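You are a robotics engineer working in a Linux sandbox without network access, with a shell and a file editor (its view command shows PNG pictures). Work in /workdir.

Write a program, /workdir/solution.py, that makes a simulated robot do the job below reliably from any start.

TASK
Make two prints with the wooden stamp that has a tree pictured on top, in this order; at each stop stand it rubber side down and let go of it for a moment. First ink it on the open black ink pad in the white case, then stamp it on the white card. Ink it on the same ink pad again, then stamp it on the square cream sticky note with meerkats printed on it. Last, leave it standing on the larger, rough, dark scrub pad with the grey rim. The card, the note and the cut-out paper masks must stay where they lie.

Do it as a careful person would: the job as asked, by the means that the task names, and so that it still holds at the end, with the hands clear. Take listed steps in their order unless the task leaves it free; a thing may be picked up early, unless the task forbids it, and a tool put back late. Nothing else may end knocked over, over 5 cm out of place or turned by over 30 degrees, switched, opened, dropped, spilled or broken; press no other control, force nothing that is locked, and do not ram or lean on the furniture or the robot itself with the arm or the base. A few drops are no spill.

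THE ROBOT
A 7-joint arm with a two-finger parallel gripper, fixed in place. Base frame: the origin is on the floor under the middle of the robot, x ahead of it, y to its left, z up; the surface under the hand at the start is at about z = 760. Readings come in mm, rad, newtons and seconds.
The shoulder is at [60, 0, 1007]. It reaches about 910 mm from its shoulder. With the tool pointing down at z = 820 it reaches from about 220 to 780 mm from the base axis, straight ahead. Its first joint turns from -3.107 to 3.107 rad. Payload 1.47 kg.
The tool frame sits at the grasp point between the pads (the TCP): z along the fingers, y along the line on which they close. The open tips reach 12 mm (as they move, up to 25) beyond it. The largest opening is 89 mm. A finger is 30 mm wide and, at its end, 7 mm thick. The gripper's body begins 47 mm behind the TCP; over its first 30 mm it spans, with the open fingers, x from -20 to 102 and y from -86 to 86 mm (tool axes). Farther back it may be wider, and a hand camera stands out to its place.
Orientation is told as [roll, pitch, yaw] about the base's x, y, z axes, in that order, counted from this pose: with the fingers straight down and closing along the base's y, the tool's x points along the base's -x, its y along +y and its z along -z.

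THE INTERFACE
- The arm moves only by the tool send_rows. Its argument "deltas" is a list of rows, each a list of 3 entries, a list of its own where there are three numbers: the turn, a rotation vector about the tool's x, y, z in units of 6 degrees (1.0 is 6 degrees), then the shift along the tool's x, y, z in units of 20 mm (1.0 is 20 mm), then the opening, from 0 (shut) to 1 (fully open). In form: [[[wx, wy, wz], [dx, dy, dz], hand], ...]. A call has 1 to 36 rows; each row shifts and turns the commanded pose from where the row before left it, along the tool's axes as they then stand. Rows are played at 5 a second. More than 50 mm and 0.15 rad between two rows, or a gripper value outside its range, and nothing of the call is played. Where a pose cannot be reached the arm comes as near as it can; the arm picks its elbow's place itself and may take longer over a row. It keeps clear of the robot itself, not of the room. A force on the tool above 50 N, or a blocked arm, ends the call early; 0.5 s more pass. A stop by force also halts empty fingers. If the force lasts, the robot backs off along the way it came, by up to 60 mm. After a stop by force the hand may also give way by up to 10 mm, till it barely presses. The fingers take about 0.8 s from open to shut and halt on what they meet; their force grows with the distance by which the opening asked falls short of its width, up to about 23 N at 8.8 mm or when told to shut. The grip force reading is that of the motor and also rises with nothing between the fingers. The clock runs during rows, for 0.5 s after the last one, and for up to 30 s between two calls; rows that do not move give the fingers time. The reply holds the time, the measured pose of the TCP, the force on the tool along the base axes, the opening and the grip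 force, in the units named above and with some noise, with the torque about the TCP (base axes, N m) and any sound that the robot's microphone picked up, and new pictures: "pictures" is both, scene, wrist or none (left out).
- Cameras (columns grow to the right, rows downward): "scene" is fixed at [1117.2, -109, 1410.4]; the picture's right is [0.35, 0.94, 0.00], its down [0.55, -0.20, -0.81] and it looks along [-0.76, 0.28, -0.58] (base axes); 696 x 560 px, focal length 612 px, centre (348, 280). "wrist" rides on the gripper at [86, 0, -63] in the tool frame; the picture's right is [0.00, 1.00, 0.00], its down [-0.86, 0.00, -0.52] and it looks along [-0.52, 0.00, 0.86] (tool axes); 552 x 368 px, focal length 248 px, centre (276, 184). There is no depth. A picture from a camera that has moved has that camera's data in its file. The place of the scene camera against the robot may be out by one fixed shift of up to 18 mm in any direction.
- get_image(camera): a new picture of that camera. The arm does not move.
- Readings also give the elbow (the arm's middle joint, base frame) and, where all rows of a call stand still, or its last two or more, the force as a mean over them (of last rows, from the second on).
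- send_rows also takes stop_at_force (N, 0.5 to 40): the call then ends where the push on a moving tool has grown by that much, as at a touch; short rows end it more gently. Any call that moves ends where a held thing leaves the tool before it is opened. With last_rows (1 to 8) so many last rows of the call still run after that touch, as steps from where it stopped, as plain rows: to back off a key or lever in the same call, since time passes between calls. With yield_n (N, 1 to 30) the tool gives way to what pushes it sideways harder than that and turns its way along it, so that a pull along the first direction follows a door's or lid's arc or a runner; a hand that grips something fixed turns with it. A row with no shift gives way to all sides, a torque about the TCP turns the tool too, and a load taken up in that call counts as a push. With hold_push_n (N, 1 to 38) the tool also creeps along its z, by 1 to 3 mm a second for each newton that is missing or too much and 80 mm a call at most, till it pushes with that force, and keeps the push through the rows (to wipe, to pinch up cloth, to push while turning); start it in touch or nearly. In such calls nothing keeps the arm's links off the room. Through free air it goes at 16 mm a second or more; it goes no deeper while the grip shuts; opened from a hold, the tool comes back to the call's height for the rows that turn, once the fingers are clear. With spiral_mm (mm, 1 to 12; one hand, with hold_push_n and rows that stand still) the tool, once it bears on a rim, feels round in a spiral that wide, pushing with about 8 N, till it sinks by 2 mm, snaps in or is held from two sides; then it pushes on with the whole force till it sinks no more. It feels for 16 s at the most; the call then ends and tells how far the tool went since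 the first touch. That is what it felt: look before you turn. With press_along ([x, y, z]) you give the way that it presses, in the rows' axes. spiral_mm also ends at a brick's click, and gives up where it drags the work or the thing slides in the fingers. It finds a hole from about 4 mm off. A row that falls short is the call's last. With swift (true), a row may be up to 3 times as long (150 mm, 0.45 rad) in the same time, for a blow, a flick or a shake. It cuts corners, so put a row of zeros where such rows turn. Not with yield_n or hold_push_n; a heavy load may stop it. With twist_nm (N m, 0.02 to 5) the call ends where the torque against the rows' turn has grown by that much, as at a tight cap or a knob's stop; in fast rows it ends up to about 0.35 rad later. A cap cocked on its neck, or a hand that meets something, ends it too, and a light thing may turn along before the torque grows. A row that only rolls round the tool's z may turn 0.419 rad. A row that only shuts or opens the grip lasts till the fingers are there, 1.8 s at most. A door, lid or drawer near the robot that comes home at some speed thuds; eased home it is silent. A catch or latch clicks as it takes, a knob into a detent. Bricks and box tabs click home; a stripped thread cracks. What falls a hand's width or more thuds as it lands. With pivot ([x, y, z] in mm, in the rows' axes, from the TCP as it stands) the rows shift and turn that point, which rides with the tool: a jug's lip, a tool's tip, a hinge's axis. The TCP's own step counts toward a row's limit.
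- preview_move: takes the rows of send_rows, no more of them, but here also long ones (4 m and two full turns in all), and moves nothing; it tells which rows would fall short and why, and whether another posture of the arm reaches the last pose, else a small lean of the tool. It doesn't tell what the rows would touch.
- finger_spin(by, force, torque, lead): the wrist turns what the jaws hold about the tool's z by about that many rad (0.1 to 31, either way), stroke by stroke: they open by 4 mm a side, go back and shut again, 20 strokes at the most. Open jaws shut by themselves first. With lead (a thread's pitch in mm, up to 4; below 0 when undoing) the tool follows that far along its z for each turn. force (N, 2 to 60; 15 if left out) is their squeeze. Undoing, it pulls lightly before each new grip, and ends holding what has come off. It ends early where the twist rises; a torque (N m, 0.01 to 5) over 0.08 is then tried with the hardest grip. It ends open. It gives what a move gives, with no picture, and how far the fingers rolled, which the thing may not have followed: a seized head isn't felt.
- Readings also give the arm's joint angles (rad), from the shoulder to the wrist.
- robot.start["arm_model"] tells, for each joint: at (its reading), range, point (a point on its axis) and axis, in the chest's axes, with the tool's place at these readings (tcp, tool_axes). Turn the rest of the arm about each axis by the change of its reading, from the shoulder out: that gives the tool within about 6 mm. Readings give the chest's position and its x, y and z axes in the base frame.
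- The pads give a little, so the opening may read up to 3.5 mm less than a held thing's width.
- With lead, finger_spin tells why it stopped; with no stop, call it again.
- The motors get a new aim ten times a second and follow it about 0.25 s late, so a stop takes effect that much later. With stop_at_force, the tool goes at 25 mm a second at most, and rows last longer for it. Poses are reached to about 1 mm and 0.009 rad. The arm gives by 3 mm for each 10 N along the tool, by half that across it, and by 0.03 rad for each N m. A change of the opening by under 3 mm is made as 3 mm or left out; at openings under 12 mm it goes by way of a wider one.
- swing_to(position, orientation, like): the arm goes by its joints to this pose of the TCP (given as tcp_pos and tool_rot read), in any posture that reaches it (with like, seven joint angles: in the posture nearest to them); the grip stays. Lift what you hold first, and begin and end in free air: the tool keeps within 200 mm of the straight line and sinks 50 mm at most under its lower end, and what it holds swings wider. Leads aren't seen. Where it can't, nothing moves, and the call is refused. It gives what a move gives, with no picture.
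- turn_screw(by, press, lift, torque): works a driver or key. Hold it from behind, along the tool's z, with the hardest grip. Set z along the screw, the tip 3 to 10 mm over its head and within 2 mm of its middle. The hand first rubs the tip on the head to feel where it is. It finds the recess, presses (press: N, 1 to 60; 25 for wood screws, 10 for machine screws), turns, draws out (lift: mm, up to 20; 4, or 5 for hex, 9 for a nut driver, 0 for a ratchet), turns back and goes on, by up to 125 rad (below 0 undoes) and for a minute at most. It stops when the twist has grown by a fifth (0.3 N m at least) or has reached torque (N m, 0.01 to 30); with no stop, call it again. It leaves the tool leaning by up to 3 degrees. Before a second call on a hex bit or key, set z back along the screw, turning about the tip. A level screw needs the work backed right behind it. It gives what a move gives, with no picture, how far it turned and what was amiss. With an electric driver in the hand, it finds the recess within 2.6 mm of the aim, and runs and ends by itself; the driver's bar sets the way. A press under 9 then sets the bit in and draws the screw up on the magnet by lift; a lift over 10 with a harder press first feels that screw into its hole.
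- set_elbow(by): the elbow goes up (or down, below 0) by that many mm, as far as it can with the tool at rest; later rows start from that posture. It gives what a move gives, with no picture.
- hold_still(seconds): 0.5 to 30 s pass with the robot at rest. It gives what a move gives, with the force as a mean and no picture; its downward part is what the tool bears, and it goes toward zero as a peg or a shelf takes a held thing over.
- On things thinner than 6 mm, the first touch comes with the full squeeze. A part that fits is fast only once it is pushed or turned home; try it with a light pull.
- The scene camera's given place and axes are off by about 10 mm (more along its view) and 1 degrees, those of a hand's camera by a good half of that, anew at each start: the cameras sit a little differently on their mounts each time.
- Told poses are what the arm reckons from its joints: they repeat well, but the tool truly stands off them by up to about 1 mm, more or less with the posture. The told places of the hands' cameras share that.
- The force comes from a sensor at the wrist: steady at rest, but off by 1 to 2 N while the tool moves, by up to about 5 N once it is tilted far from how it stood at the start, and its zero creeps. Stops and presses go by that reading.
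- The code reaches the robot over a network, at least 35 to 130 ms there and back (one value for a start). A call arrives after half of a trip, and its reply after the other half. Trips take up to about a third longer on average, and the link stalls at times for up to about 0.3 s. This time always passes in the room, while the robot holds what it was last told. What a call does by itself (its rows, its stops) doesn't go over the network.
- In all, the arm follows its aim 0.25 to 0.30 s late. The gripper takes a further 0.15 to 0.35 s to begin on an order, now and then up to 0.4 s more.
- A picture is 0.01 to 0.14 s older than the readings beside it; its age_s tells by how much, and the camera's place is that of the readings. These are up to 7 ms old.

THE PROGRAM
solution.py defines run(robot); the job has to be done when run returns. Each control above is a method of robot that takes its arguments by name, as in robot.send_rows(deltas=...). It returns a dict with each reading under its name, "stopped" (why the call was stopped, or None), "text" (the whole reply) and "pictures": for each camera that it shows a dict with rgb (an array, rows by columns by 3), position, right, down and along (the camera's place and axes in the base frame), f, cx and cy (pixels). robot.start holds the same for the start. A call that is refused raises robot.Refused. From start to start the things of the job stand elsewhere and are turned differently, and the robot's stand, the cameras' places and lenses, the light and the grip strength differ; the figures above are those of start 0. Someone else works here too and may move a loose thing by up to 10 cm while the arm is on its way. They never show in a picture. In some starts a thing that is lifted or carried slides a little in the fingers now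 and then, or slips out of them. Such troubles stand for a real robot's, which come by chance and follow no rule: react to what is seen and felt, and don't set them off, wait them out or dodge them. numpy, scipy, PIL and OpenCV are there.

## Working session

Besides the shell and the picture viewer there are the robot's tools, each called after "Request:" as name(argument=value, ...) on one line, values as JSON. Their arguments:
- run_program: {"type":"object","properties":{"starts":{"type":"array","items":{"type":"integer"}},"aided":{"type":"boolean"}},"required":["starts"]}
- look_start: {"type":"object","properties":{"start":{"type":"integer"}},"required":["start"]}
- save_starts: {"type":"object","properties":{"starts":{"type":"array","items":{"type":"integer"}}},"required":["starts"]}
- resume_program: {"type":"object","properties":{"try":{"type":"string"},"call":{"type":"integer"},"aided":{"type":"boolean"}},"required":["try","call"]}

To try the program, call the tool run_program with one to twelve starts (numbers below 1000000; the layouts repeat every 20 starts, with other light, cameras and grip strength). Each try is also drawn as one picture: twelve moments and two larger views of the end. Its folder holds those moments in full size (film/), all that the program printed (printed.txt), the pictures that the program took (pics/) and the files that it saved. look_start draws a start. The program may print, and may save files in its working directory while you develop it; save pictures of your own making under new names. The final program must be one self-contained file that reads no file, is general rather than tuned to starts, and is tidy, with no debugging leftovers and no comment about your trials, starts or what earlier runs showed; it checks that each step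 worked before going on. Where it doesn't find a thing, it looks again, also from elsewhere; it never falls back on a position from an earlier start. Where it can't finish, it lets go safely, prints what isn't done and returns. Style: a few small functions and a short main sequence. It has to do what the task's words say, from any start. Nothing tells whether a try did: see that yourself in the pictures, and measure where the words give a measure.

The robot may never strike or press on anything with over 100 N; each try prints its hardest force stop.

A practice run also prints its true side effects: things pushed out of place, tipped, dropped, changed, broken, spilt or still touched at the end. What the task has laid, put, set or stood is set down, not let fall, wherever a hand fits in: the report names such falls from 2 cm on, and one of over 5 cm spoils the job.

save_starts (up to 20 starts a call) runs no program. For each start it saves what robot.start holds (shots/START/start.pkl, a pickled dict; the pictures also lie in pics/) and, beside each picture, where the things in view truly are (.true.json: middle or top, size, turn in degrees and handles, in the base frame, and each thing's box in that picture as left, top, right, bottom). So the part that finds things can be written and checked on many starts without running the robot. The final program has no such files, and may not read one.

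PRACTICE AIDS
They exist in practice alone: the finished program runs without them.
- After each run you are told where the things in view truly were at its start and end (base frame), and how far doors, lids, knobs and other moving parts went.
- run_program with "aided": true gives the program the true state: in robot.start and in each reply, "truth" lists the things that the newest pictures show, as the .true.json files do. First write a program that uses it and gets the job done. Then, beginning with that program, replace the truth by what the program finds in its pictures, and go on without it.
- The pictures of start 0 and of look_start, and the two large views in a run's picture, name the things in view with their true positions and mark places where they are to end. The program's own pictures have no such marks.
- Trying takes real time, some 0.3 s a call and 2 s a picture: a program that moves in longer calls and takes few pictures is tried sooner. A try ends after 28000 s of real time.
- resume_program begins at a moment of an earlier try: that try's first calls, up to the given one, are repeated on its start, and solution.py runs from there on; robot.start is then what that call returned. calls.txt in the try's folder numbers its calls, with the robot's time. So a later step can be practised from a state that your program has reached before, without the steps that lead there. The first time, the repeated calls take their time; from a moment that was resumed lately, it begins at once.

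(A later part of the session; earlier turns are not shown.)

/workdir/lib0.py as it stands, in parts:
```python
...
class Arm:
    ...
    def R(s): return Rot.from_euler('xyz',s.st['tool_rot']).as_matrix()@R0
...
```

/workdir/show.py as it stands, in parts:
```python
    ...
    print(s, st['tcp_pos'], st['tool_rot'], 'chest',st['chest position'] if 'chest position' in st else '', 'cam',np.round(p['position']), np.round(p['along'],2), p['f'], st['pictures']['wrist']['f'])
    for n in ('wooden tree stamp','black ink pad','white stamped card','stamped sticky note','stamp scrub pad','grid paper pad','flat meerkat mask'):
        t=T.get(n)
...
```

View /workdir/v/a.png

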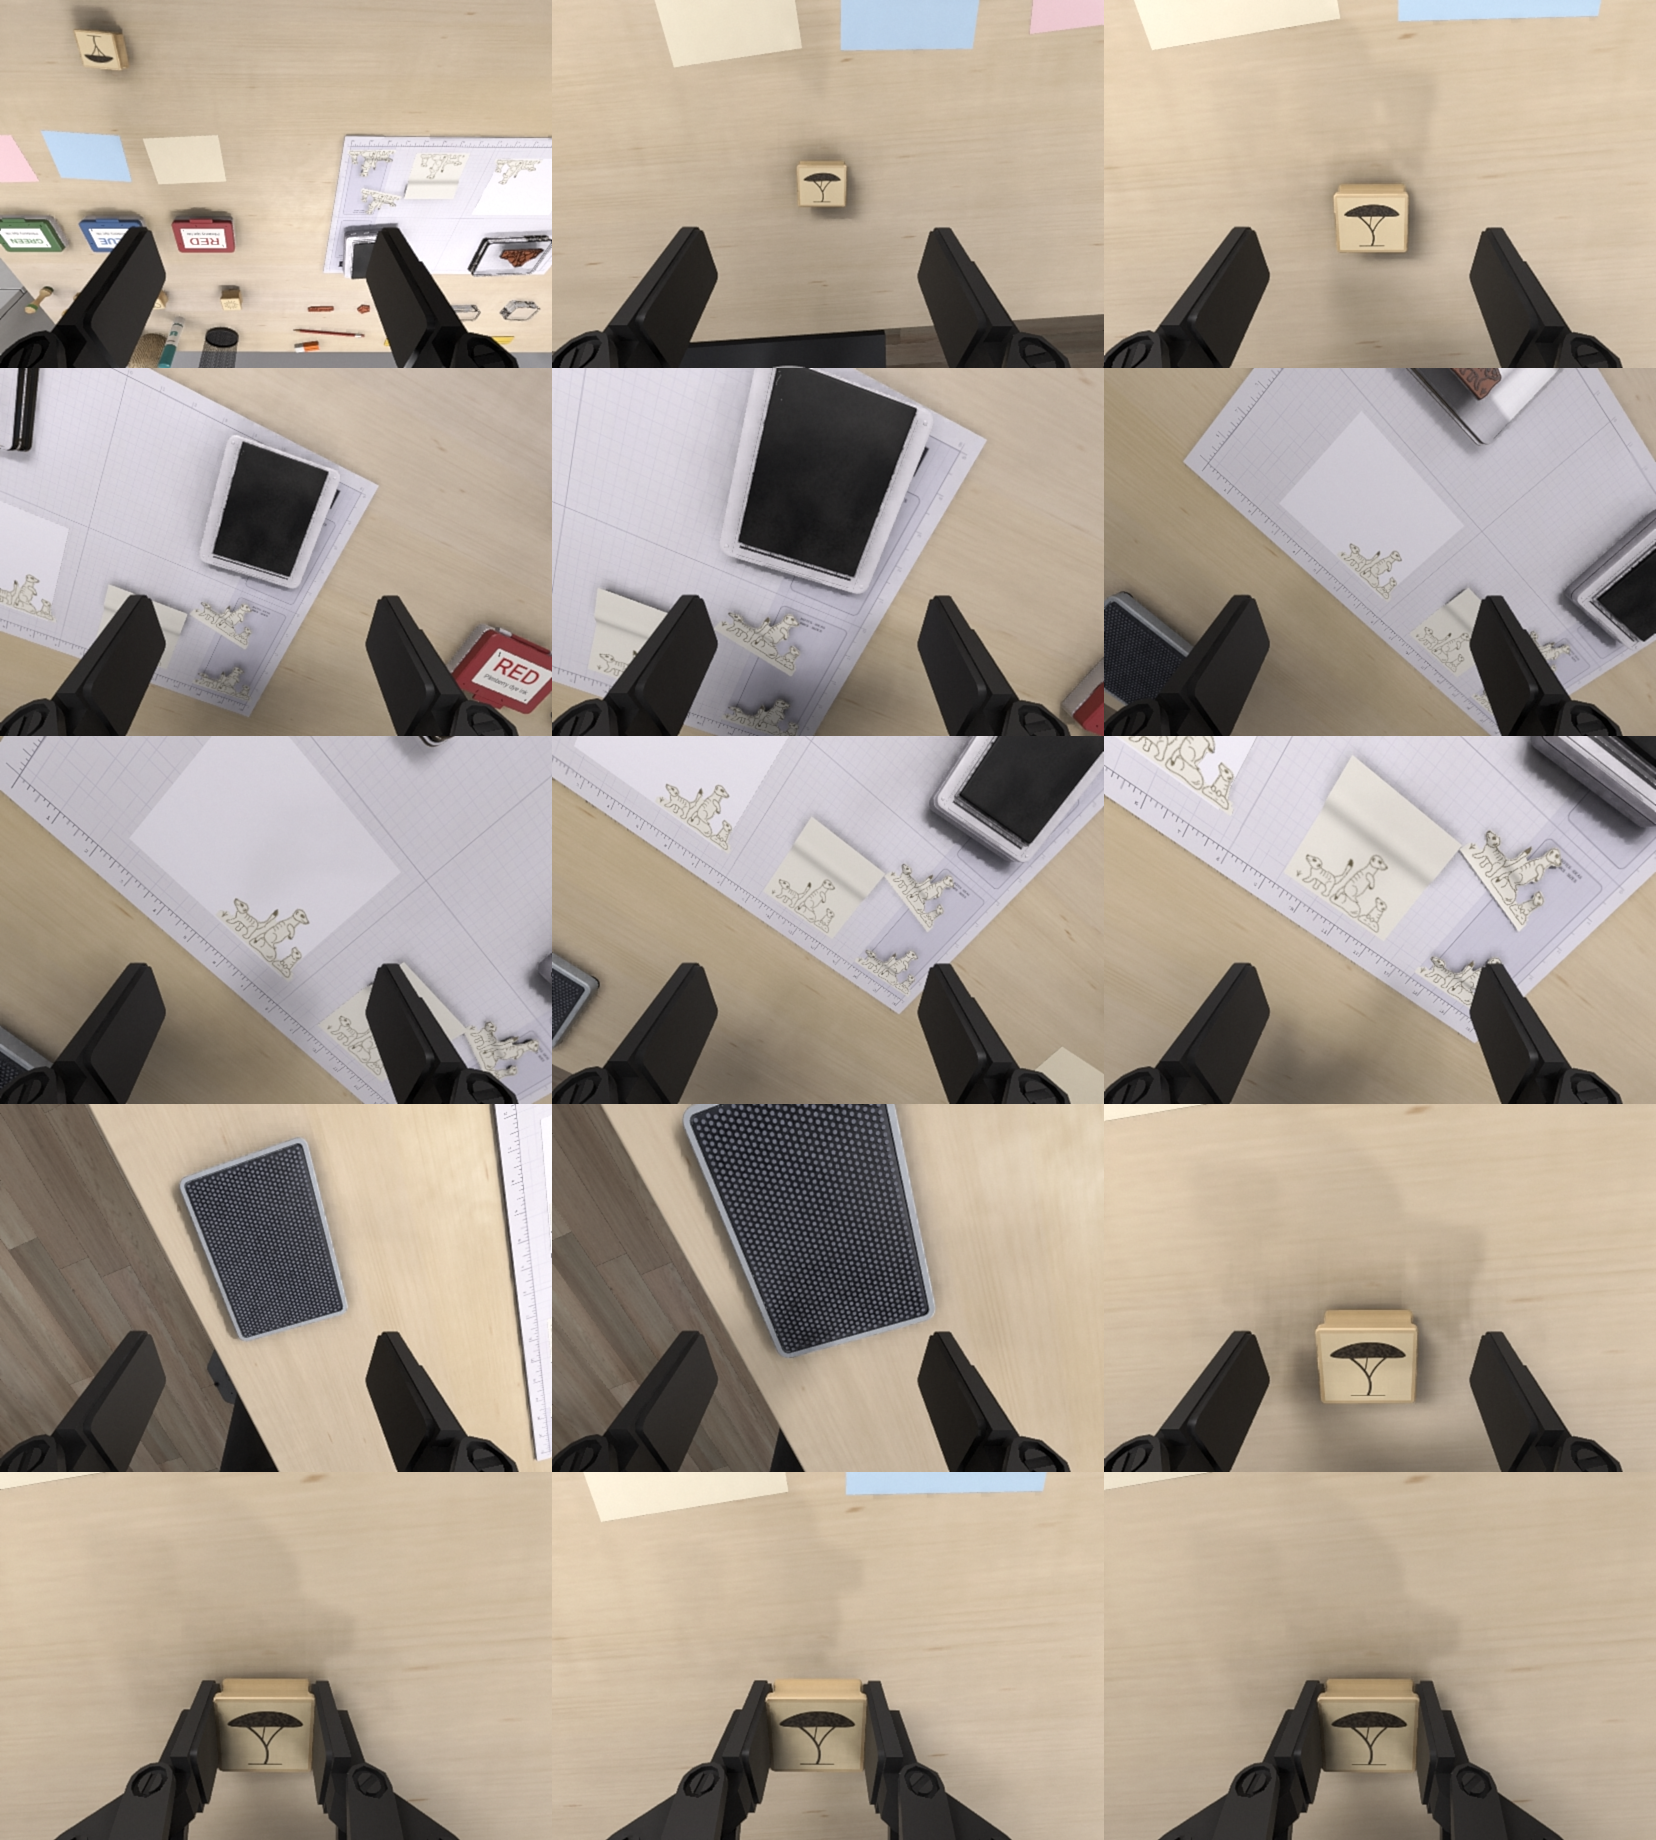

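```bash
cd /workdir; cat > tl.py <<'EOF'
import json, cv2, numpy as np, glob
from scipy.spatial.transform import Rotation as Rot
from scipy.optimize import least_squares
def load(f):
    d=json.load(open(f.replace('.png','.json')))
    d={k:(np.array(v) if isinstance(v,list) else v) for k,v in d.items()}
    d['rgb']=cv2.imread(f)[...,::-1].copy(); return d
def camR(p): return np.array([p['right'],p['down'],p['along']]).T
def proj(p,P):
    c=(P-p['position'])@camR(p); return c[...,:2]/c[...,2:]*p['f']+[p['cx']-.5,p['cy']-.5]
def back(p,uv,z):
    d=np.c_[(uv-[p['cx']-.5,p['cy']-.5])/p['f'],np.ones(len(uv))]@camR(p).T
    return p['position']+d*((z-p['position'][2])/d[:,2])[:,None]
def fix(p,x):
    q=dict(p); R=camR(p); q['position']=p['position']+R@x[:3]
    q['right'],q['down'],q['along']=(R@Rot.from_rotvec(x[3:6]).as_matrix()).T
    if len(x)>6: q['f']=p['f']*(1+x[6])
    return q
def ortho(p,c,yaw,half,res):
    a=np.arange(-half,half+res/2,res); X,Y=np.meshgrid(a,-a); cs,sn=np.cos(yaw),np.sin(yaw)
    P=np.stack([c[0]+cs*X-sn*Y,c[1]+sn*X+cs*Y,0*X+c[2]],-1)
    uv=proj(p,P).astype(np.float32); return cv2.remap(p['rgb'],uv,None,cv2.INTER_CUBIC)
def calib(pics,c,z=763,focal=False,half=(130,205),yaw=0,verbose=True):
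    sift=cv2.SIFT_create(contrastThreshold=0.01); K=[]
    for p in pics:
        g=cv2.cvtColor(p['rgb'],cv2.COLOR_RGB2GRAY); g2=cv2.resize(g,None,fx=2,fy=2,interpolation=cv2.INTER_CUBIC)
        m=(cv2.erode(g2,np.ones((25,25)))>70).astype(np.uint8)
        k,d=sift.detectAndCompute(g2,m); uv=(np.array([a.pt for a in k])+.5-.25)/2-.5
        W=back(p,uv,z); L=(W[:,:2]-c[:2])@np.array([[np.cos(yaw),-np.sin(yaw)],[np.sin(yaw),np.cos(yaw)]])
        ok=(np.abs(L)<half).all(1); K.append((uv[ok],d[ok],W[ok]))
    M=[]
    for i in range(len(pics)):
        for j in range(i):
            if min(len(K[i][0]),len(K[j][0]))<5: continue
            mm=[(a.queryIdx,a.trainIdx) for a,b in cv2.BFMatcher().knnMatch(K[i][1],K[j][1],2) if a.distance<0.75*b.distance and np.linalg.norm(K[i][2][a.queryIdx]-K[j][2][a.trainIdx])<20]
            if len(mm)>5: mm=np.array(mm); M.append((i,j,K[i][0][mm[:,0]],K[j][0][mm[:,1]]))
    def res(x):
        Q=[fix(p,x) for p in pics]
        return np.concatenate([(back(Q[i],a,z)-back(Q[j],b,z))[:,:2].ravel() for i,j,a,b in M])
    o=least_squares(res,np.zeros(7 if focal else 6),loss='cauchy',f_scale=0.4,x_scale=[1,1,1,.01,.01,.01,.01][:7 if focal else 6])
    if verbose: print(len(o.fun)//2,np.median(np.abs(o.fun)).round(2),o.x[:3].round(1),np.degrees(o.x[3:6]).round(2),o.x[6:])
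    return o.x
EOF
python3 - <<'EOF'
from tl import *
F=sorted(glob.glob('runs/002_start0/pics/*wrist.png')); P=[load(f) for f in F]
x=calib([P[i] for i in (0,3,4,5,6,7,8,9)],np.array([617,429]),focal=True)
x=calib([P[i] for i in (0,3,4,5,6,7,8,9)],np.array([617,429]))
Q=[fix(p,x) for p in P]; r=np.radians
ims=[ortho(Q[11],[372,-71,785],r(-95),25,0.1),ortho(Q[3],[693,288,786],r(-84),62.5,0.25),ortho(Q[8],[538,357,763],r(-90),50,0.2),
 ortho(Q[5],[559,505,763],r(-90),83.33,1/3),ortho(Q[9],[279,553,774],r(-94),83.33,1/3)]
s=cv2.imread('runs/002_start0/pics/021_scene.png')[...,::-1]
ims.append(cv2.resize(s[270:370,135:235],(501,501),interpolation=cv2.INTER_CUBIC))
ims=[cv2.resize(i,(501,501)) for i in ims]
for i in ims[:5]: cv2.drawMarker(i,(250,250),(255,0,0))
cv2.imwrite('v/a.png',np.vstack([np.hstack(ims[:3]),np.hstack(ims[3:])])[...,::-1])
EOF
```

```text
1836 0.45 [5.  4.6 1.4] [-0.38  0.1  -0.11] [0.02252898]
1836 0.63 [3.6 5.1 5.8] [-0.25  0.17 -0.19] []
```

View /workdir/v/a.png

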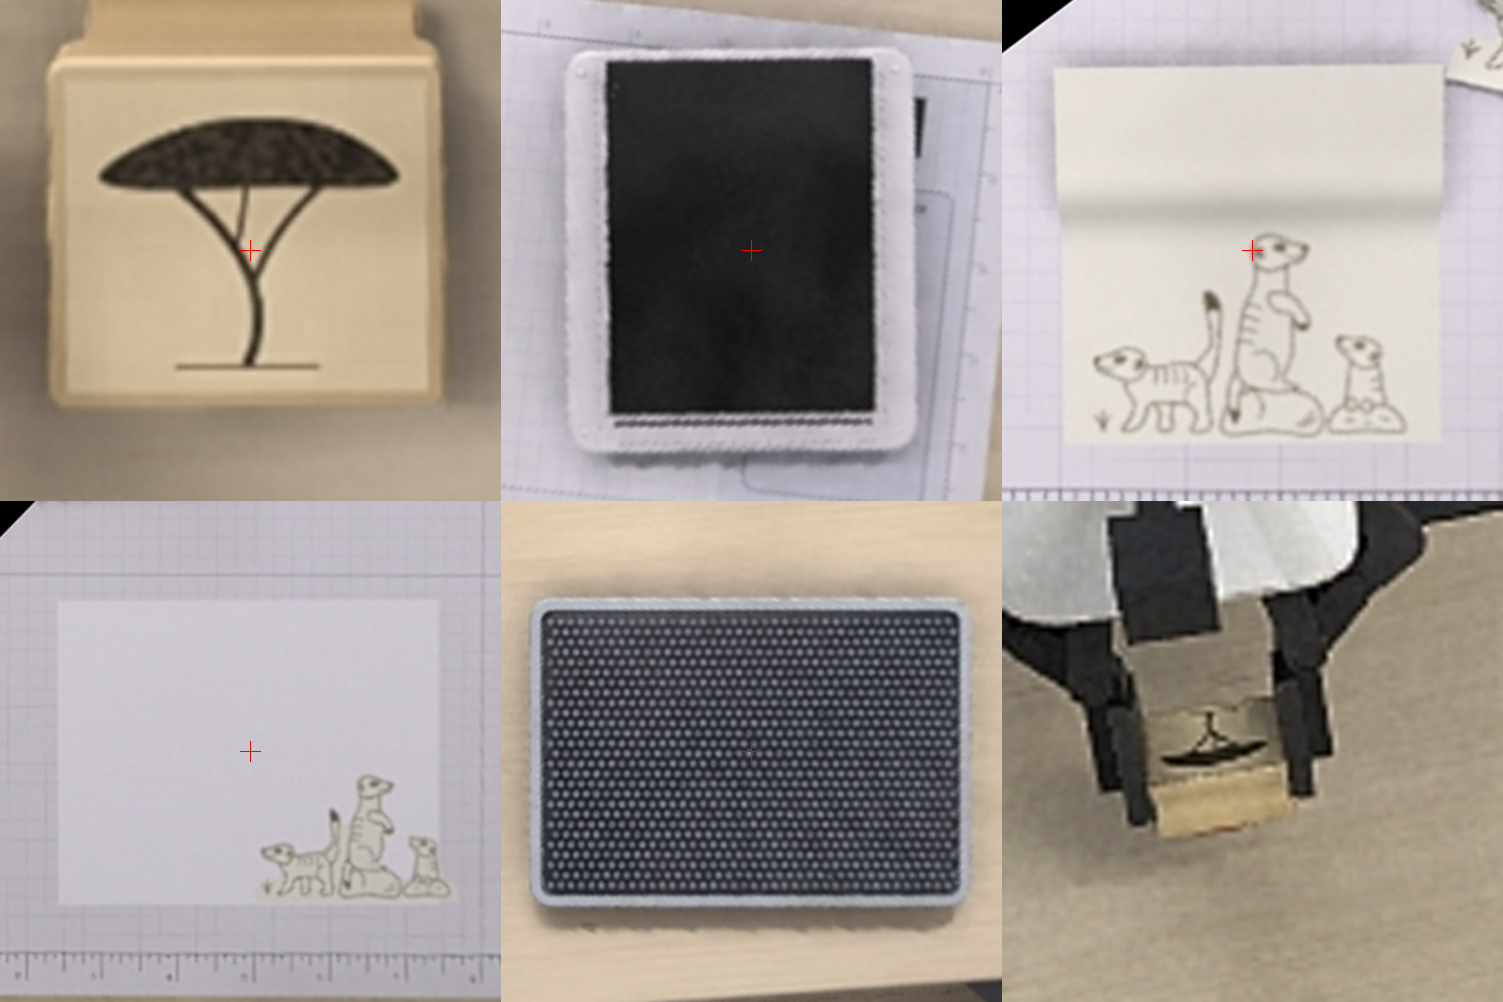

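```bash
cd /workdir; cat >> tl.py <<'EOF'

def matches(pics,c,z=763,half=(130,205),yaw=0):
    sift=cv2.SIFT_create(contrastThreshold=0.01); K=[]
    for p in pics:
        g=cv2.cvtColor(p['rgb'],cv2.COLOR_RGB2GRAY); g2=cv2.resize(g,None,fx=2,fy=2,interpolation=cv2.INTER_CUBIC)
        m=(cv2.erode(g2,np.ones((41,41)))>70).astype(np.uint8)
        k,d=sift.detectAndCompute(g2,m); uv=(np.array([a.pt for a in k])+.5-.25)/2-.5
        W=back(p,uv,z); L=(W[:,:2]-c[:2])@np.array([[np.cos(yaw),-np.sin(yaw)],[np.sin(yaw),np.cos(yaw)]])
        ok=(np.abs(L)<half).all(1); K.append((uv[ok],d[ok],W[ok]))
    M=[]
    for i in range(len(pics)):
        for j in range(i):
            if min(len(K[i][0]),len(K[j][0]))<5: continue
            mm=[(a.queryIdx,a.trainIdx) for a,b in cv2.BFMatcher().knnMatch(K[i][1],K[j][1],2) if a.distance<0.75*b.distance and np.linalg.norm(K[i][2][a.queryIdx]-K[j][2][a.trainIdx])<20]
            if len(mm)>5: mm=np.array(mm); M.append((i,j,K[i][0][mm[:,0]],K[j][0][mm[:,1]]))
    return M
def undist(p,uv,x):
    c=np.array([p['cx']-.5,p['cy']-.5]); n=(uv-c-x[8:10])/p['f']
    return n*(1+x[7]*(n**2).sum(1,keepdims=True))*p['f']+c
def calib2(pics,M,free,z=763):
    free=list(free); sc=np.array([1,1,1,.01,.01,.01,.01,.01,1,1])
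    def full(y): x=np.zeros(10); x[free]=y; return x
    def res(y):
        x=full(y); Q=[fix(p,x[:7]) for p in pics]
        return np.concatenate([(back(Q[i],undist(Q[i],a,x),z)-back(Q[j],undist(Q[j],b,x),z))[:,:2].ravel() for i,j,a,b in M])
    o=least_squares(res,np.zeros(len(free)),loss='cauchy',f_scale=0.4,x_scale=sc[free]); x=full(o.x)
    print(len(o.fun)//2,np.median(np.abs(o.fun)).round(2),x[:3].round(1),np.degrees(x[3:6]).round(2),x[6:].round(3))
    return x
EOF
python3 - <<'EOF'
from tl import *
F=sorted(glob.glob('runs/002_start0/pics/*wrist.png')); P=[load(f) for f in F]
for idx in ((0,3,4,5,6,7,8,9),(3,4,5,6,7,8,9)):
  pics=[P[i] for i in idx]; M=matches(pics,np.array([617,429]))
  for free in (range(6),range(7),[0,1,2,3,4,5,7],range(8),range(10)): calib2(pics,M,free)
EOF
grep -v truth runs/002_start0/printed.txt | sed -n 13,26p | cut -c1-200; cat runs/002_start0/calls.txt | head -30 | cut -c1-150
```

```text
1731 0.65 [3.5 5.2 5.8] [-0.25  0.18 -0.19] [0. 0. 0. 0.]
1731 0.45 [5.  4.7 1.3] [-0.37  0.09 -0.1 ] [0.023 0.    0.    0.   ]
1731 0.61 [3.7 4.9 5.3] [-0.29  0.16 -0.18] [ 0.    -0.004  0.     0.   ]
1731 0.43 [5.2 4.3 0.9] [-0.43  0.05 -0.1 ] [ 0.023 -0.003  0.     0.   ]
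1731 0.36 [6.1 3.8 1.3] [-0.2   0.18 -0.09] [ 2.100e-02 -1.000e-03  1.534e+00 -1.594e+00]
1623 0.54 [1.6 0.3 3.8] [-0.29  0.13 -0.41] [0. 0. 0. 0.]
1623 0.4 [1.5 0.6 0.5] [-0.5   0.01 -0.39] [0.021 0.    0.    0.   ]
1623 0.54 [1.6 0.4 3.8] [-0.3   0.13 -0.39] [ 0.    -0.001  0.     0.   ]
1623 0.39 [1.7 1.  0.1] [-0.56 -0.03 -0.37] [ 0.023 -0.003  0.     0.   ]
1623 0.35 [ 2.2  1.1 -0.1] [-0.56  0.06 -0.39] [ 0.024 -0.002  1.202  0.043]
stamp | 4.7 [372.0, -70.7, 899.9] [0.004, 0.26, 3.061] F [-0.3, 0.2, 0.3] [-0.05, -0.04, 0.01] w 88.8 0.1 None
stamp | 5.7 [372.0, -70.6, 830.0] [-0.005, 0.265, 3.049] F [-0.3, -0.3, -0.4] [0.02, -0.07, 0.02] w 88.8 0.1 None
black ink pad | 8.8 [665.9, 275.8, 899.0] [0.007, 0.26, -2.708] F [-0.2, -0.4, 0.2] [0.05, -0.01, 0.03] w 88.8 0.1 None
black ink pad | 9.8 [642.3, 265.5, 836.2] [-0.005, 0.264, -2.723] F [-0.3, -0.4, 0.2] [0.03, -0.04, 0.01] w 88.8 0.1 None
white stamped card | 12.6 [538.3, 483.2, 899.2] [0.002, 0.262, -2.347] F [-0.3, -0.5, -0.3] [0.05, -0.05, 0.01] w 88.8 0.0 None
white stamped card | 14.4 [519.8, 466.0, 834.9] [0.002, 0.262, -2.347] F [-0.1, -0.5, -0.2] [0.06, -0.02, 0.0] w 88.8 0.0 None
stamped sticky note | 15.8 [513.0, 338.9, 899.6] [-0.002, 0.262, -2.503] F [-1.1, 0.1, 0.2] [-0.06, -0.14, -0.02] w 88.8 0.1 None
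stamped sticky note | 16.8 [494.7, 324.6, 834.7] [0.0, 0.26, -2.501] F [-0.5, -0.3, 0.1] [0.03, -0.06, 0.0] w 88.8 0.0 None
stamp scrub pad | 19.8 [268.2, 523.5, 900.4] [0.0, 0.262, -1.948] F [0.1, -0.4, -0.2] [0.07, 0.0, 0.0] w 88.8 0.1 None
stamp scrub pad | 20.8 [258.3, 502.7, 835.5] [0.0, 0.262, -1.946] F [-0.5, -0.2, 0.1] [0.02, -0.1, -0.02] w 88.8 0.0 None
back | 25.2 [372.1, -70.5, 850.6] [0.005, 0.264, 3.056] F [-0.7, -0.3, 0.2] [0.01, -0.1, 0.04] w 88.8 0.2 None
time: 28.1
tcp_pos: [372.0, -71.5, 791.8]
tool_rot: [-0.002, 0.256, 3.054]
1 3.4 s swing_to
2 3.5 s preview_move
3 3.5 s preview_move
4 4.7 s send_rows
5 5.7 s send_rows
6 8.8 s send_rows
7 9.8 s send_rows
8 12.6 s send_rows
9 14.4 s send_rows
10 15.8 s send_rows
11 16.8 s send_rows
12 19.8 s send_rows
13 20.8 s send_rows
14 25.2 s send_rows
15 28.1 s send_rows
16 29.9 s send_rows
17 31.5 s send_rows
18 34.1 s send_rows
19 35.3 s send_rows
20 36.5 s send_rows
21 37.9 s send_rows
22 39.1 s send_rows
```

```bash
cd /workdir; python3 - <<'EOF'
from tl import *
F=sorted(glob.glob('runs/002_start0/pics/*wrist.png')); P=[load(f) for f in F]
im=np.max([P[i]['rgb'] for i in (1,2,5,7)],0)
a=cv2.resize(im[215:315,100:200],None,fx=6,fy=6,interpolation=cv2.INTER_CUBIC)
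b=cv2.resize(im[215:315,340:440],None,fx=6,fy=6,interpolation=cv2.INTER_CUBIC)
g=lambda i:(255*(i/255.)**0.55).astype(np.uint8)
x=np.array([5,4.6,1.4,*np.radians([-.38,.1,-.11]),.0225]); q=fix(P[11],x)
t=ortho(q,[372,-71,785],np.radians(-95),25,50/599)
for k in range(0,600,60):
    for i in (a,b,t): 
        cv2.line(i,(k,0),(k,8),(255,0,0)); cv2.line(i,(0,k),(8,k),(255,0,0))
cv2.drawMarker(t,(300,300),(255,0,0))
cv2.imwrite('v/a.png',np.hstack([g(a),g(b),t[:600,:600]])[...,::-1])
# camera in tool frame
p=P[1]; R=Rot.from_euler('xyz',[0.004,0.26,3.061]).as_matrix()@np.diag([-1.,1,-1]); tcp=np.array([372.0,-70.7,899.9])
q=fix(p,x)
for uv,y in (((146,227.5),-44.4),((165.5,274),-44.4),((383,227.5),44.4),((366,274),44.4)):
    d=R.T@camR(q)@np.array([(uv[0]-275.5)/q['f'],(uv[1]-183.5)/q['f'],1]); o=R.T@(q['position']-tcp)
    print(uv,(o+d*(y-o[1])/d[1]).round(1))
print(o, R.T@(p['position']-tcp))
EOF
```

```text
(146, 227.5) [ 17.2 -44.4   8.5]
(165.5, 274) [-12.3 -44.4  10.8]
(383, 227.5) [20.1 44.4  5.2]
(366, 274) [-8.7 44.4  7.8]
[ 82.24791214   4.81569857 -65.40431204] [ 86.91353988  -0.17738447 -64.21569217]
```

View /workdir/v/a.png

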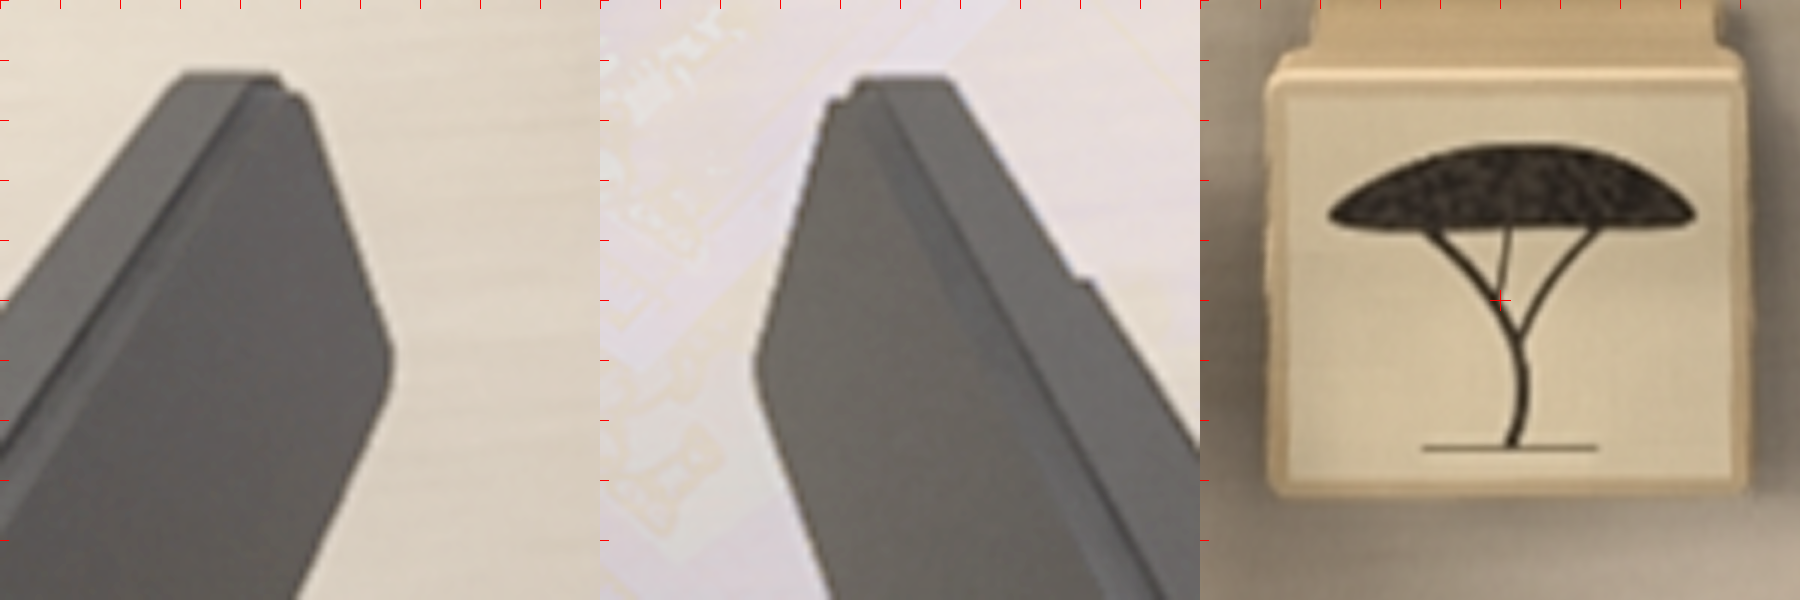

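```bash
cd /workdir; cat > part_see.py <<'EOF'
"""Ink the tree stamp, print it on the white card and on the sticky note, and park it on the scrub pad.

Lengths are in mm and angles in rad, in the base frame unless said otherwise.
"""
from collections import namedtuple

import cv2
import numpy as np
from scipy.optimize import least_squares
from scipy.spatial.transform import Rotation

TABLE = 760.0
SHOULDER = np.array([60.0, 0.0, 0.0])
UP = np.array([0.0, 0.0, 1.0])
FINGERS_DOWN = np.diag([-1.0, 1.0, -1.0])
FULL_OPENING = 88.8

# The layers of a view: log brightness, two log colour ratios, and whether a pixel shows the room.
LIGHT, YELLOW, RED, SEEN = range(4)

# A thing is known by its top face: its size and height, the step in one layer across its edge,
# and the ranges of LIGHT, YELLOW and RED on it.
Thing = namedtuple("Thing", "name size top layer step colour")
STAMP = Thing("tree stamp", (40, 36), TABLE + 25, LIGHT, None, ((-1.0, 1), (0.12, 0.8), (-0.05, 0.35)))
INK = Thing("ink pad", (67, 88), TABLE + 26, LIGHT, -0.6, ((-5, -0.9), (-0.3, 0.3), (-0.2, 0.2)))
CARD = Thing("white card", (127, 102), TABLE + 3, LIGHT, 0.025, ((-0.45, 1), (-0.18, 0.1), (-0.08, 0.08)))
NOTE = Thing("sticky note", (76, 76), TABLE + 4, YELLOW, 0.04, ((-0.55, 1), (-0.06, 0.18), (-0.08, 0.1)))
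SCRUB = Thing("scrub pad", (139, 94), TABLE + 14, LIGHT, -0.35, ((-2.0, -0.55), (-0.4, 0.08), (-0.2, 0.15)))

# The tree on the stamp, in mm from the middle of its top: the crown, then strokes with their widths.
CROWN = [(-15.2, 6.6), (-13.5, 8.6), (-10, 10.7), (-5, 12.2), (0, 12.6), (5, 12.2), (10, 10.7), (13.5, 8.6),
         (15.2, 6.6), (14, 5.6), (-14, 5.6)]
STROKES = [([(-0.1, -12.5), (0.7, -9.5), (0.9, -7), (0.4, -4)], 1.1),
           ([(0.4, -4), (-1.2, -0.5), (-3.6, 2.4), (-6.8, 5.6)], 0.9),
           ([(0.4, -4), (2.2, -0.3), (4.3, 2.7), (7, 5.6)], 0.7),
           ([(-1.1, 0), (-0.3, 5.6)], 0.45),
           ([(-7.4, -12.7), (7.2, -12.7)], 0.45)]

# Edges of an open fingertip's outline as the hand camera sees it, and a point within it (tool frame).
FINGER_EDGES = np.array([[(16, 47, 12), (16, 51, 12)], [(12, 44.4, 11.2), (-11, 44.4, 11.2)],
                         [(-14.5, 44.4, 8), (-14.5, 44.4, -8)], [(16, 52, 10), (16, 52, -3)]])
FINGER_MIDDLE = np.array([4, 44.4, 0])

Spot = namedtuple("Spot", "point yaw score")


# ---------------------------------------------------------------- seeing

def turned(yaw):
    return Rotation.from_rotvec(yaw * UP).as_matrix()


class View:
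    """One picture, with the camera's geometry; `shift` corrects the camera's place along its own axes."""

    def __init__(self, picture, shift=(0, 0, 0)):
        axes = np.array([picture[k] for k in ("right", "down", "along")])
        lens = np.array([[picture["f"], 0, picture["cx"] - 0.5], [0, picture["f"], picture["cy"] - 0.5], [0, 0, 1]])
        self.focal, self.axes, self.matrix = picture["f"], axes, lens @ axes
        self.origin = np.array(picture["position"]) + np.array(shift) @ axes
        red, green, blue = cv2.split(np.log(np.asarray(picture["rgb"], np.float32) + 8))
        light = (red + green + blue) / 3
        light -= float(np.percentile(light, 85))
        self.layers = cv2.merge([light, (red + green) / 2 - blue, red - green, np.ones_like(light)])

    def project(self, points):
        rays = (points - self.origin) @ self.matrix.T
        return rays[..., :2] / rays[..., 2:]

    def sample(self, layer, points):
        """Values of a picture-sized array at a 2-D array of points in the room."""
        return cv2.remap(layer, self.project(points).astype(np.float32), None, cv2.INTER_LINEAR,
                         borderMode=cv2.BORDER_REPLICATE)

    def hide(self, points):
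        """Mark what lies behind the hull of these points as unseen."""
        hull = cv2.convexHull(self.project(np.asarray(points, float)).astype(np.int32))
        self.layers[..., SEEN] *= cv2.fillConvexPoly(np.ones(self.layers.shape[:2], np.uint8), hull, 0)

    def pixel_size(self, point):
        return abs((point - self.origin) @ self.axes[2]) / self.focal

    def from_above(self, layers, centre, yaw, half, cell):
        """The level plane through `centre`, redrawn on a square grid that is turned by `yaw`."""
        steps = turned(yaw)[:, :2] * cell
        corner = centre - steps @ [half, half] - self.origin
        return cv2.warpPerspective(layers, self.matrix @ np.column_stack([steps, corner]), (2 * half + 1,) * 2,
                                   flags=cv2.INTER_LINEAR | cv2.WARP_INVERSE_MAP)


def tree_drawing(cell, blur):
    """The flat part of the stamp's top, 1 on wood and 0 on the tree, and the place of each of its cells."""
    fine = 10
    canvas = np.ones((601, 601), np.float32)
    pixels = lambda points: np.round(np.array(points) * fine + 300).astype(np.int32)
    cv2.fillPoly(canvas, [pixels(CROWN)], 0)
    for points, width in STROKES:
        cv2.polylines(canvas, [pixels(points)], False, 0, max(1, int(width * fine) - 1))
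    canvas = cv2.GaussianBlur(canvas, (0, 0), blur * fine)
    x, y = np.meshgrid(*(np.arange(-(half // cell), half // cell + 1) * cell for half in (17.5, 15.5)))
    return canvas[pixels(y), pixels(x)], np.dstack([x, y, np.zeros_like(x)])


def colour_share(thing, patch, cell):
    """For each place, the share of the thing's visible face that has the right colour."""
    low, high = np.array(thing.colour, float).T
    seen = (patch[..., SEEN] > 0.98).astype(np.float32)
    right = seen * (cv2.inRange(patch[..., :SEEN], low, high) > 0)
    box = tuple(int(0.9 * side / cell) | 1 for side in thing.size)
    return cv2.blur(right, box) / (cv2.blur(seen, box) + 0.01)


def outline_scores(thing, patch, cell, least_seen):
    """For each place, how well the four edges of the thing's face show around it (1 at best)."""
    value, seen = patch[..., thing.layer], patch[..., SEEN] > 0.98
    band, steps, shares = int(round(3 / cell + 0.01)), [], []
    for axis, across, length in ((1, *thing.size), (0, *thing.size[::-1])):
        both = (np.roll(seen, -band, axis) & np.roll(seen, band, axis)).astype(np.float32)
        step = np.tanh((np.roll(value, -band, axis) - np.roll(value, band, axis)) / thing.step) * both
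        box = (1, int(0.9 * length / cell) | 1)[::2 * axis - 1]
        step, both, half = cv2.blur(step, box), cv2.blur(both, box), int(round(across / 2 / cell))
        steps += [np.roll(step, half, axis), -np.roll(step, -half, axis)]
        shares += [np.roll(both, half, axis), np.roll(both, -half, axis)]
    steps, shares = np.array(steps), np.array(shares)
    mean = steps.sum(0) / np.maximum(shares.sum(0), 4 * least_seen)
    worst = ((steps + 0.05) / (shares + 0.05)).min(0)
    return mean * (0.7 + 0.3 * worst)


def tree_scores(patch, tree):
    """For each place, the correlation with the tree; faint or half hidden matches count less."""
    light, box = np.exp(patch[..., LIGHT]), tree.shape[::-1]
    padded = cv2.copyMakeBorder(light, *np.repeat(tree.shape, 2) // 2, cv2.BORDER_REPLICATE)
    spread = np.sqrt(np.maximum(cv2.blur(light ** 2, box) / cv2.blur(light, box) ** 2 - 1, 0))
    whole = cv2.blur(patch[..., SEEN], box) > 0.97
    return cv2.matchTemplate(padded, tree, cv2.TM_CCOEFF_NORMED) * np.minimum(spread / 0.15, 1) * whole


def best_match(view, thing, centre, radius, cell, yaws, least_seen):
    """The best place and turn for the thing within `radius` of `centre`, at the height of `centre`."""
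    half = int((radius + max(thing.size) / 2 + 8) / cell)
    layers = cv2.GaussianBlur(view.layers, (0, 0), max(0.3, 0.6 * cell / view.pixel_size(centre)))
    x, y = np.meshgrid(*[np.arange(-half, half + 1) * cell] * 2)
    tree = tree_drawing(cell, 0.8 * cell)[0]
    best = Spot(centre, 0.0, 0.0)
    for yaw in yaws:
        patch = view.from_above(layers, centre, yaw, half, cell)
        scores = tree_scores(patch, tree) if thing is STAMP else outline_scores(thing, patch, cell, least_seen)
        scores *= np.minimum(colour_share(thing, patch, cell) / (0.6 if thing is STAMP else 0.9), 1)
        at = np.unravel_index(np.argmax(scores * (x ** 2 + y ** 2 <= radius ** 2)), scores.shape)
        if scores[at] > best.score:
            best = Spot(centre + turned(yaw) @ [x[at], y[at], 0], yaw, float(scores[at]))
    return best


def detect(view, thing, centre, radius, least_seen=0.7):
    """Search coarsely in every turn, then finely around the best match."""
    yaws = np.arange(0, 360, 12) if thing is STAMP else np.arange(0, 90 if thing is NOTE else 180, 5)
    coarse = best_match(view, thing, centre, radius, 2.0 if thing is STAMP else 3.0, np.radians(yaws), least_seen)
    return best_match(view, thing, coarse.point, 5, 1.0, coarse.yaw + np.radians(np.arange(-6, 7)), least_seen)


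def fit_stamp(view, guess):
    """Refine the place, height and turn of the stamp's top on a close picture."""
    light = np.exp(view.layers[..., LIGHT])
    ray = (guess.point - view.origin) / (guess.point - view.origin)[2]
    place = lambda v: guess.point + [v[0], v[1], 0] + v[2] * ray
    normal = lambda a: (a - a.mean()).ravel() / (np.linalg.norm(a - a.mean()) + 1e-6)
    v, pixel = np.zeros(4), view.pixel_size(guess.point)
    for blur in (2.0, 0.7):
        tree, grid = tree_drawing(0.5, np.hypot(blur, 0.6 * pixel))
        soft = cv2.GaussianBlur(light, (0, 0), blur / pixel)
        misfit = lambda v: normal(view.sample(soft, place(v) + grid @ turned(guess.yaw + v[3]).T)) - normal(tree)
        slopes = lambda v: np.array([misfit(v + d) - misfit(v - d) for d in np.diag([.2, .2, 1, .01])]).T / [.4, .4, 2, .02]
        fit = least_squares(misfit, v, slopes, x_scale=[1, 1, 5, 0.05], max_nfev=25)
        v = fit.x
    return Spot(place(v), guess.yaw + v[3], 1 - fit.cost)


def camera_shift(pictures, tcp, tool):
    """How far the hand camera sits off its told place, from the outline of the open fingers.

    The pictures show different backgrounds; `tcp` and `tool` go with the first of them.
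    """
    view = View(dict(pictures[0], rgb=np.max([p["rgb"] for p in pictures], axis=0)))
    light = cv2.GaussianBlur(np.exp(view.layers[..., LIGHT]), (0, 0), 0.8)
    inner, outer = [], []
    for side in ([1, 1, 1], [1, -1, 1]):
        middle = tcp + tool @ (FINGER_MIDDLE * side)
        for a, b in tcp + (FINGER_EDGES * side) @ tool.T:
            inward = np.cross(b - a, a - view.origin)
            inward *= 0.6 * np.sign(inward @ (middle - a)) / np.linalg.norm(inward)
            inner.append(np.linspace(a, b, 10) + inward)
            outer.append(np.linspace(a, b, 10) - inward)
    shift = np.zeros(3)
    for span, count in ((15, 31), (1.5, 13)):
        shifts = shift + np.array(np.meshgrid(*[np.linspace(-span, span, count)] * 3)).reshape(3, -1).T
        dark, bright = (view.sample(light, np.vstack(points) - (shifts @ view.axes)[:, None]) for points in (inner, outer))
        scores = (bright - dark).mean(1)
        shift = shifts[np.argmax(scores)]
    return shift, scores.max()
EOF
cat > t_scene.py <<'EOF'
import sys,time,pickle,json,importlib
S=importlib.import_module(sys.argv[1]); import numpy as np
N={'wooden tree stamp':S.STAMP,'black ink pad':S.INK,'white stamped card':S.CARD,'stamped sticky note':S.NOTE,'stamp scrub pad':S.SCRUB}
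for s in (map(int,sys.argv[2:]) if sys.argv[2:] else range(20)):
    st=pickle.load(open(f'shots/{s}/start.pkl','rb')); T={t['name']:t for t in json.load(open(f'shots/{s}/pics/000_scene.true.json'))['things']}
    v=S.View(st['pictures']['scene']); out=f'{s:2d}'; t0=time.process_time()
    for n,th in N.items():
        d=S.detect(v,th,S.SHOULDER+th.top*S.UP,850)
        e=np.linalg.norm(d.point[:2]-T[n]['centre'][:2]) if n in T else -1
        out+=f' | {th.name[:5]} {d.score:.2f} e{e:4.0f}'
    R=S.Rotation.from_euler('xyz',st['tool_rot']).as_matrix()@S.FINGERS_DOWN
    sh,sc=S.camera_shift([st['pictures']['wrist']],np.array(st['tcp_pos']),R)
    print(out,sh.round(1),round(float(sc),2),round(time.process_time()-t0,1),flush=True)
EOF
time python3 t_scene.py part_see
```

```text
 0 | tree  0.95 e  34 | ink p 0.98 e  28 | white 0.79 e  31 | stick 0.76 e  31 | scrub 0.98 e  34 [4.5 4.2 4.5] 0.43 4.8
 1 | tree  0.97 e  35 | ink p 0.95 e  23 | white 0.84 e  28 | stick 0.82 e  32 | scrub 0.63 e  40 [-1.2 -4.  -6.5] 0.44 4.8
 2 | tree  0.93 e  41 | ink p 0.96 e  46 | white 0.64 e 116 | stick 0.82 e  38 | scrub 0.98 e  27 [-5.2 -2.2  4.5] 0.53 4.6
 3 | tree  0.98 e  29 | ink p 0.98 e  26 | white 0.75 e  21 | stick 0.89 e  24 | scrub 0.98 e  28 [ 6.8 -0.5 11. ] 0.58 4.6
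 4 | tree  0.97 e  11 | ink p 0.98 e   3 | white 0.80 e   9 | stick 0.85 e   9 | scrub 0.98 e  10 [-2.2 -5.2  3. ] 0.6 4.7
 5 | tree  0.96 e   6 | ink p 0.97 e   5 | white 0.83 e   6 | stick 0.89 e   4 | scrub 0.99 e   8 [ -1.2   1.2 -16.5] 0.6 4.6
 6 | tree  0.98 e  18 | ink p 0.97 e  31 | white 0.73 e  28 | stick 0.81 e  27 | scrub 0.99 e  25 [1.8 1.5 7.8] 0.59 4.8
 7 | tree  0.94 e  27 | ink p 0.99 e  28 | white 0.61 e 845 | stick 0.80 e  30 | scrub 0.80 e  39 [ 0.  -5.5 -9.5] 0.48 4.4
 8 | tree  0.97 e  14 | ink p 0.98 e  13 | white 0.83 e  17 | stick 0.87 e  15 | scrub 0.98 e  13 [8.8 0.  0.8] 0.57 4.3
 9 | tree  0.96 e  11 | ink p 0.98 e  14 | white 0.83 e  20 | stick 0.89 e  15 | scrub 0.96 e  12 [-1.2 -2.5 -4.8] 0.49 4.3
10 | tree  0.98 e  14 | ink p 0.98 e  12 | white 0.77 e   8 | stick 0.73 e   9 | scrub 0.97 e  11 [-3.8 -3.  12.5] 0.47 4.3
11 | tree  0.96 e  37 | ink p 0.60 e  10 | white 0.62 e1004 | stick 0.85 e  23 | scrub 0.40 e  36 [ 1.   1.5 13.2] 0.45 4.4
12 | tree  0.97 e  35 | ink p 0.93 e  32 | white 0.50 e1180 | stick 0.81 e  41 | scrub 0.60 e  44 [-2.8 -5.2  7.8] 0.45 4.6
13 | tree  0.98 e   9 | ink p 0.95 e  15 | white 0.49 e1053 | stick 0.82 e  15 | scrub 0.98 e  12 [ 4.8 -4.5  1.5] 0.51 4.2
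14 | tree  0.93 e  20 | ink p 0.68 e  16 | white 0.48 e 257 | stick 0.82 e  17 | scrub 0.99 e  28 [ 6.2 -4.8  1.2] 0.56 4.3
15 | tree  0.95 e  14 | ink p 0.98 e  23 | white 0.82 e  23 | stick 0.84 e  22 | scrub 0.98 e  22 [ 5.2 -5.8  6.8] 0.57 4.5
16 | tree  0.94 e  26 | ink p 0.99 e  33 | white 0.57 e  35 | stick 0.73 e  31 | scrub 0.98 e  33 [ 2.  -4.8  3.5] 0.64 4.3
17 | tree  0.96 e  12 | ink p 0.98 e  13 | white 0.59 e1100 | stick 0.82 e  12 | scrub 0.98 e  15 [0. 0. 3.] 0.47 4.2
18 | tree  0.93 e  34 | ink p 0.98 e  20 | white 0.85 e  27 | stick 0.87 e  28 | scrub 0.98 e  31 [-3.  -9.2 -6. ] 0.64 4.3
19 | tree  0.96 e  21 | ink p 0.97 e  18 | white 0.79 e  28 | stick 0.89 e  23 | scrub 0.97 e  20 [ 1.  -4.8  6.8] 0.61 4.4
real	1m22.395s
user	1m23.924s
sys	0m6.455s
```

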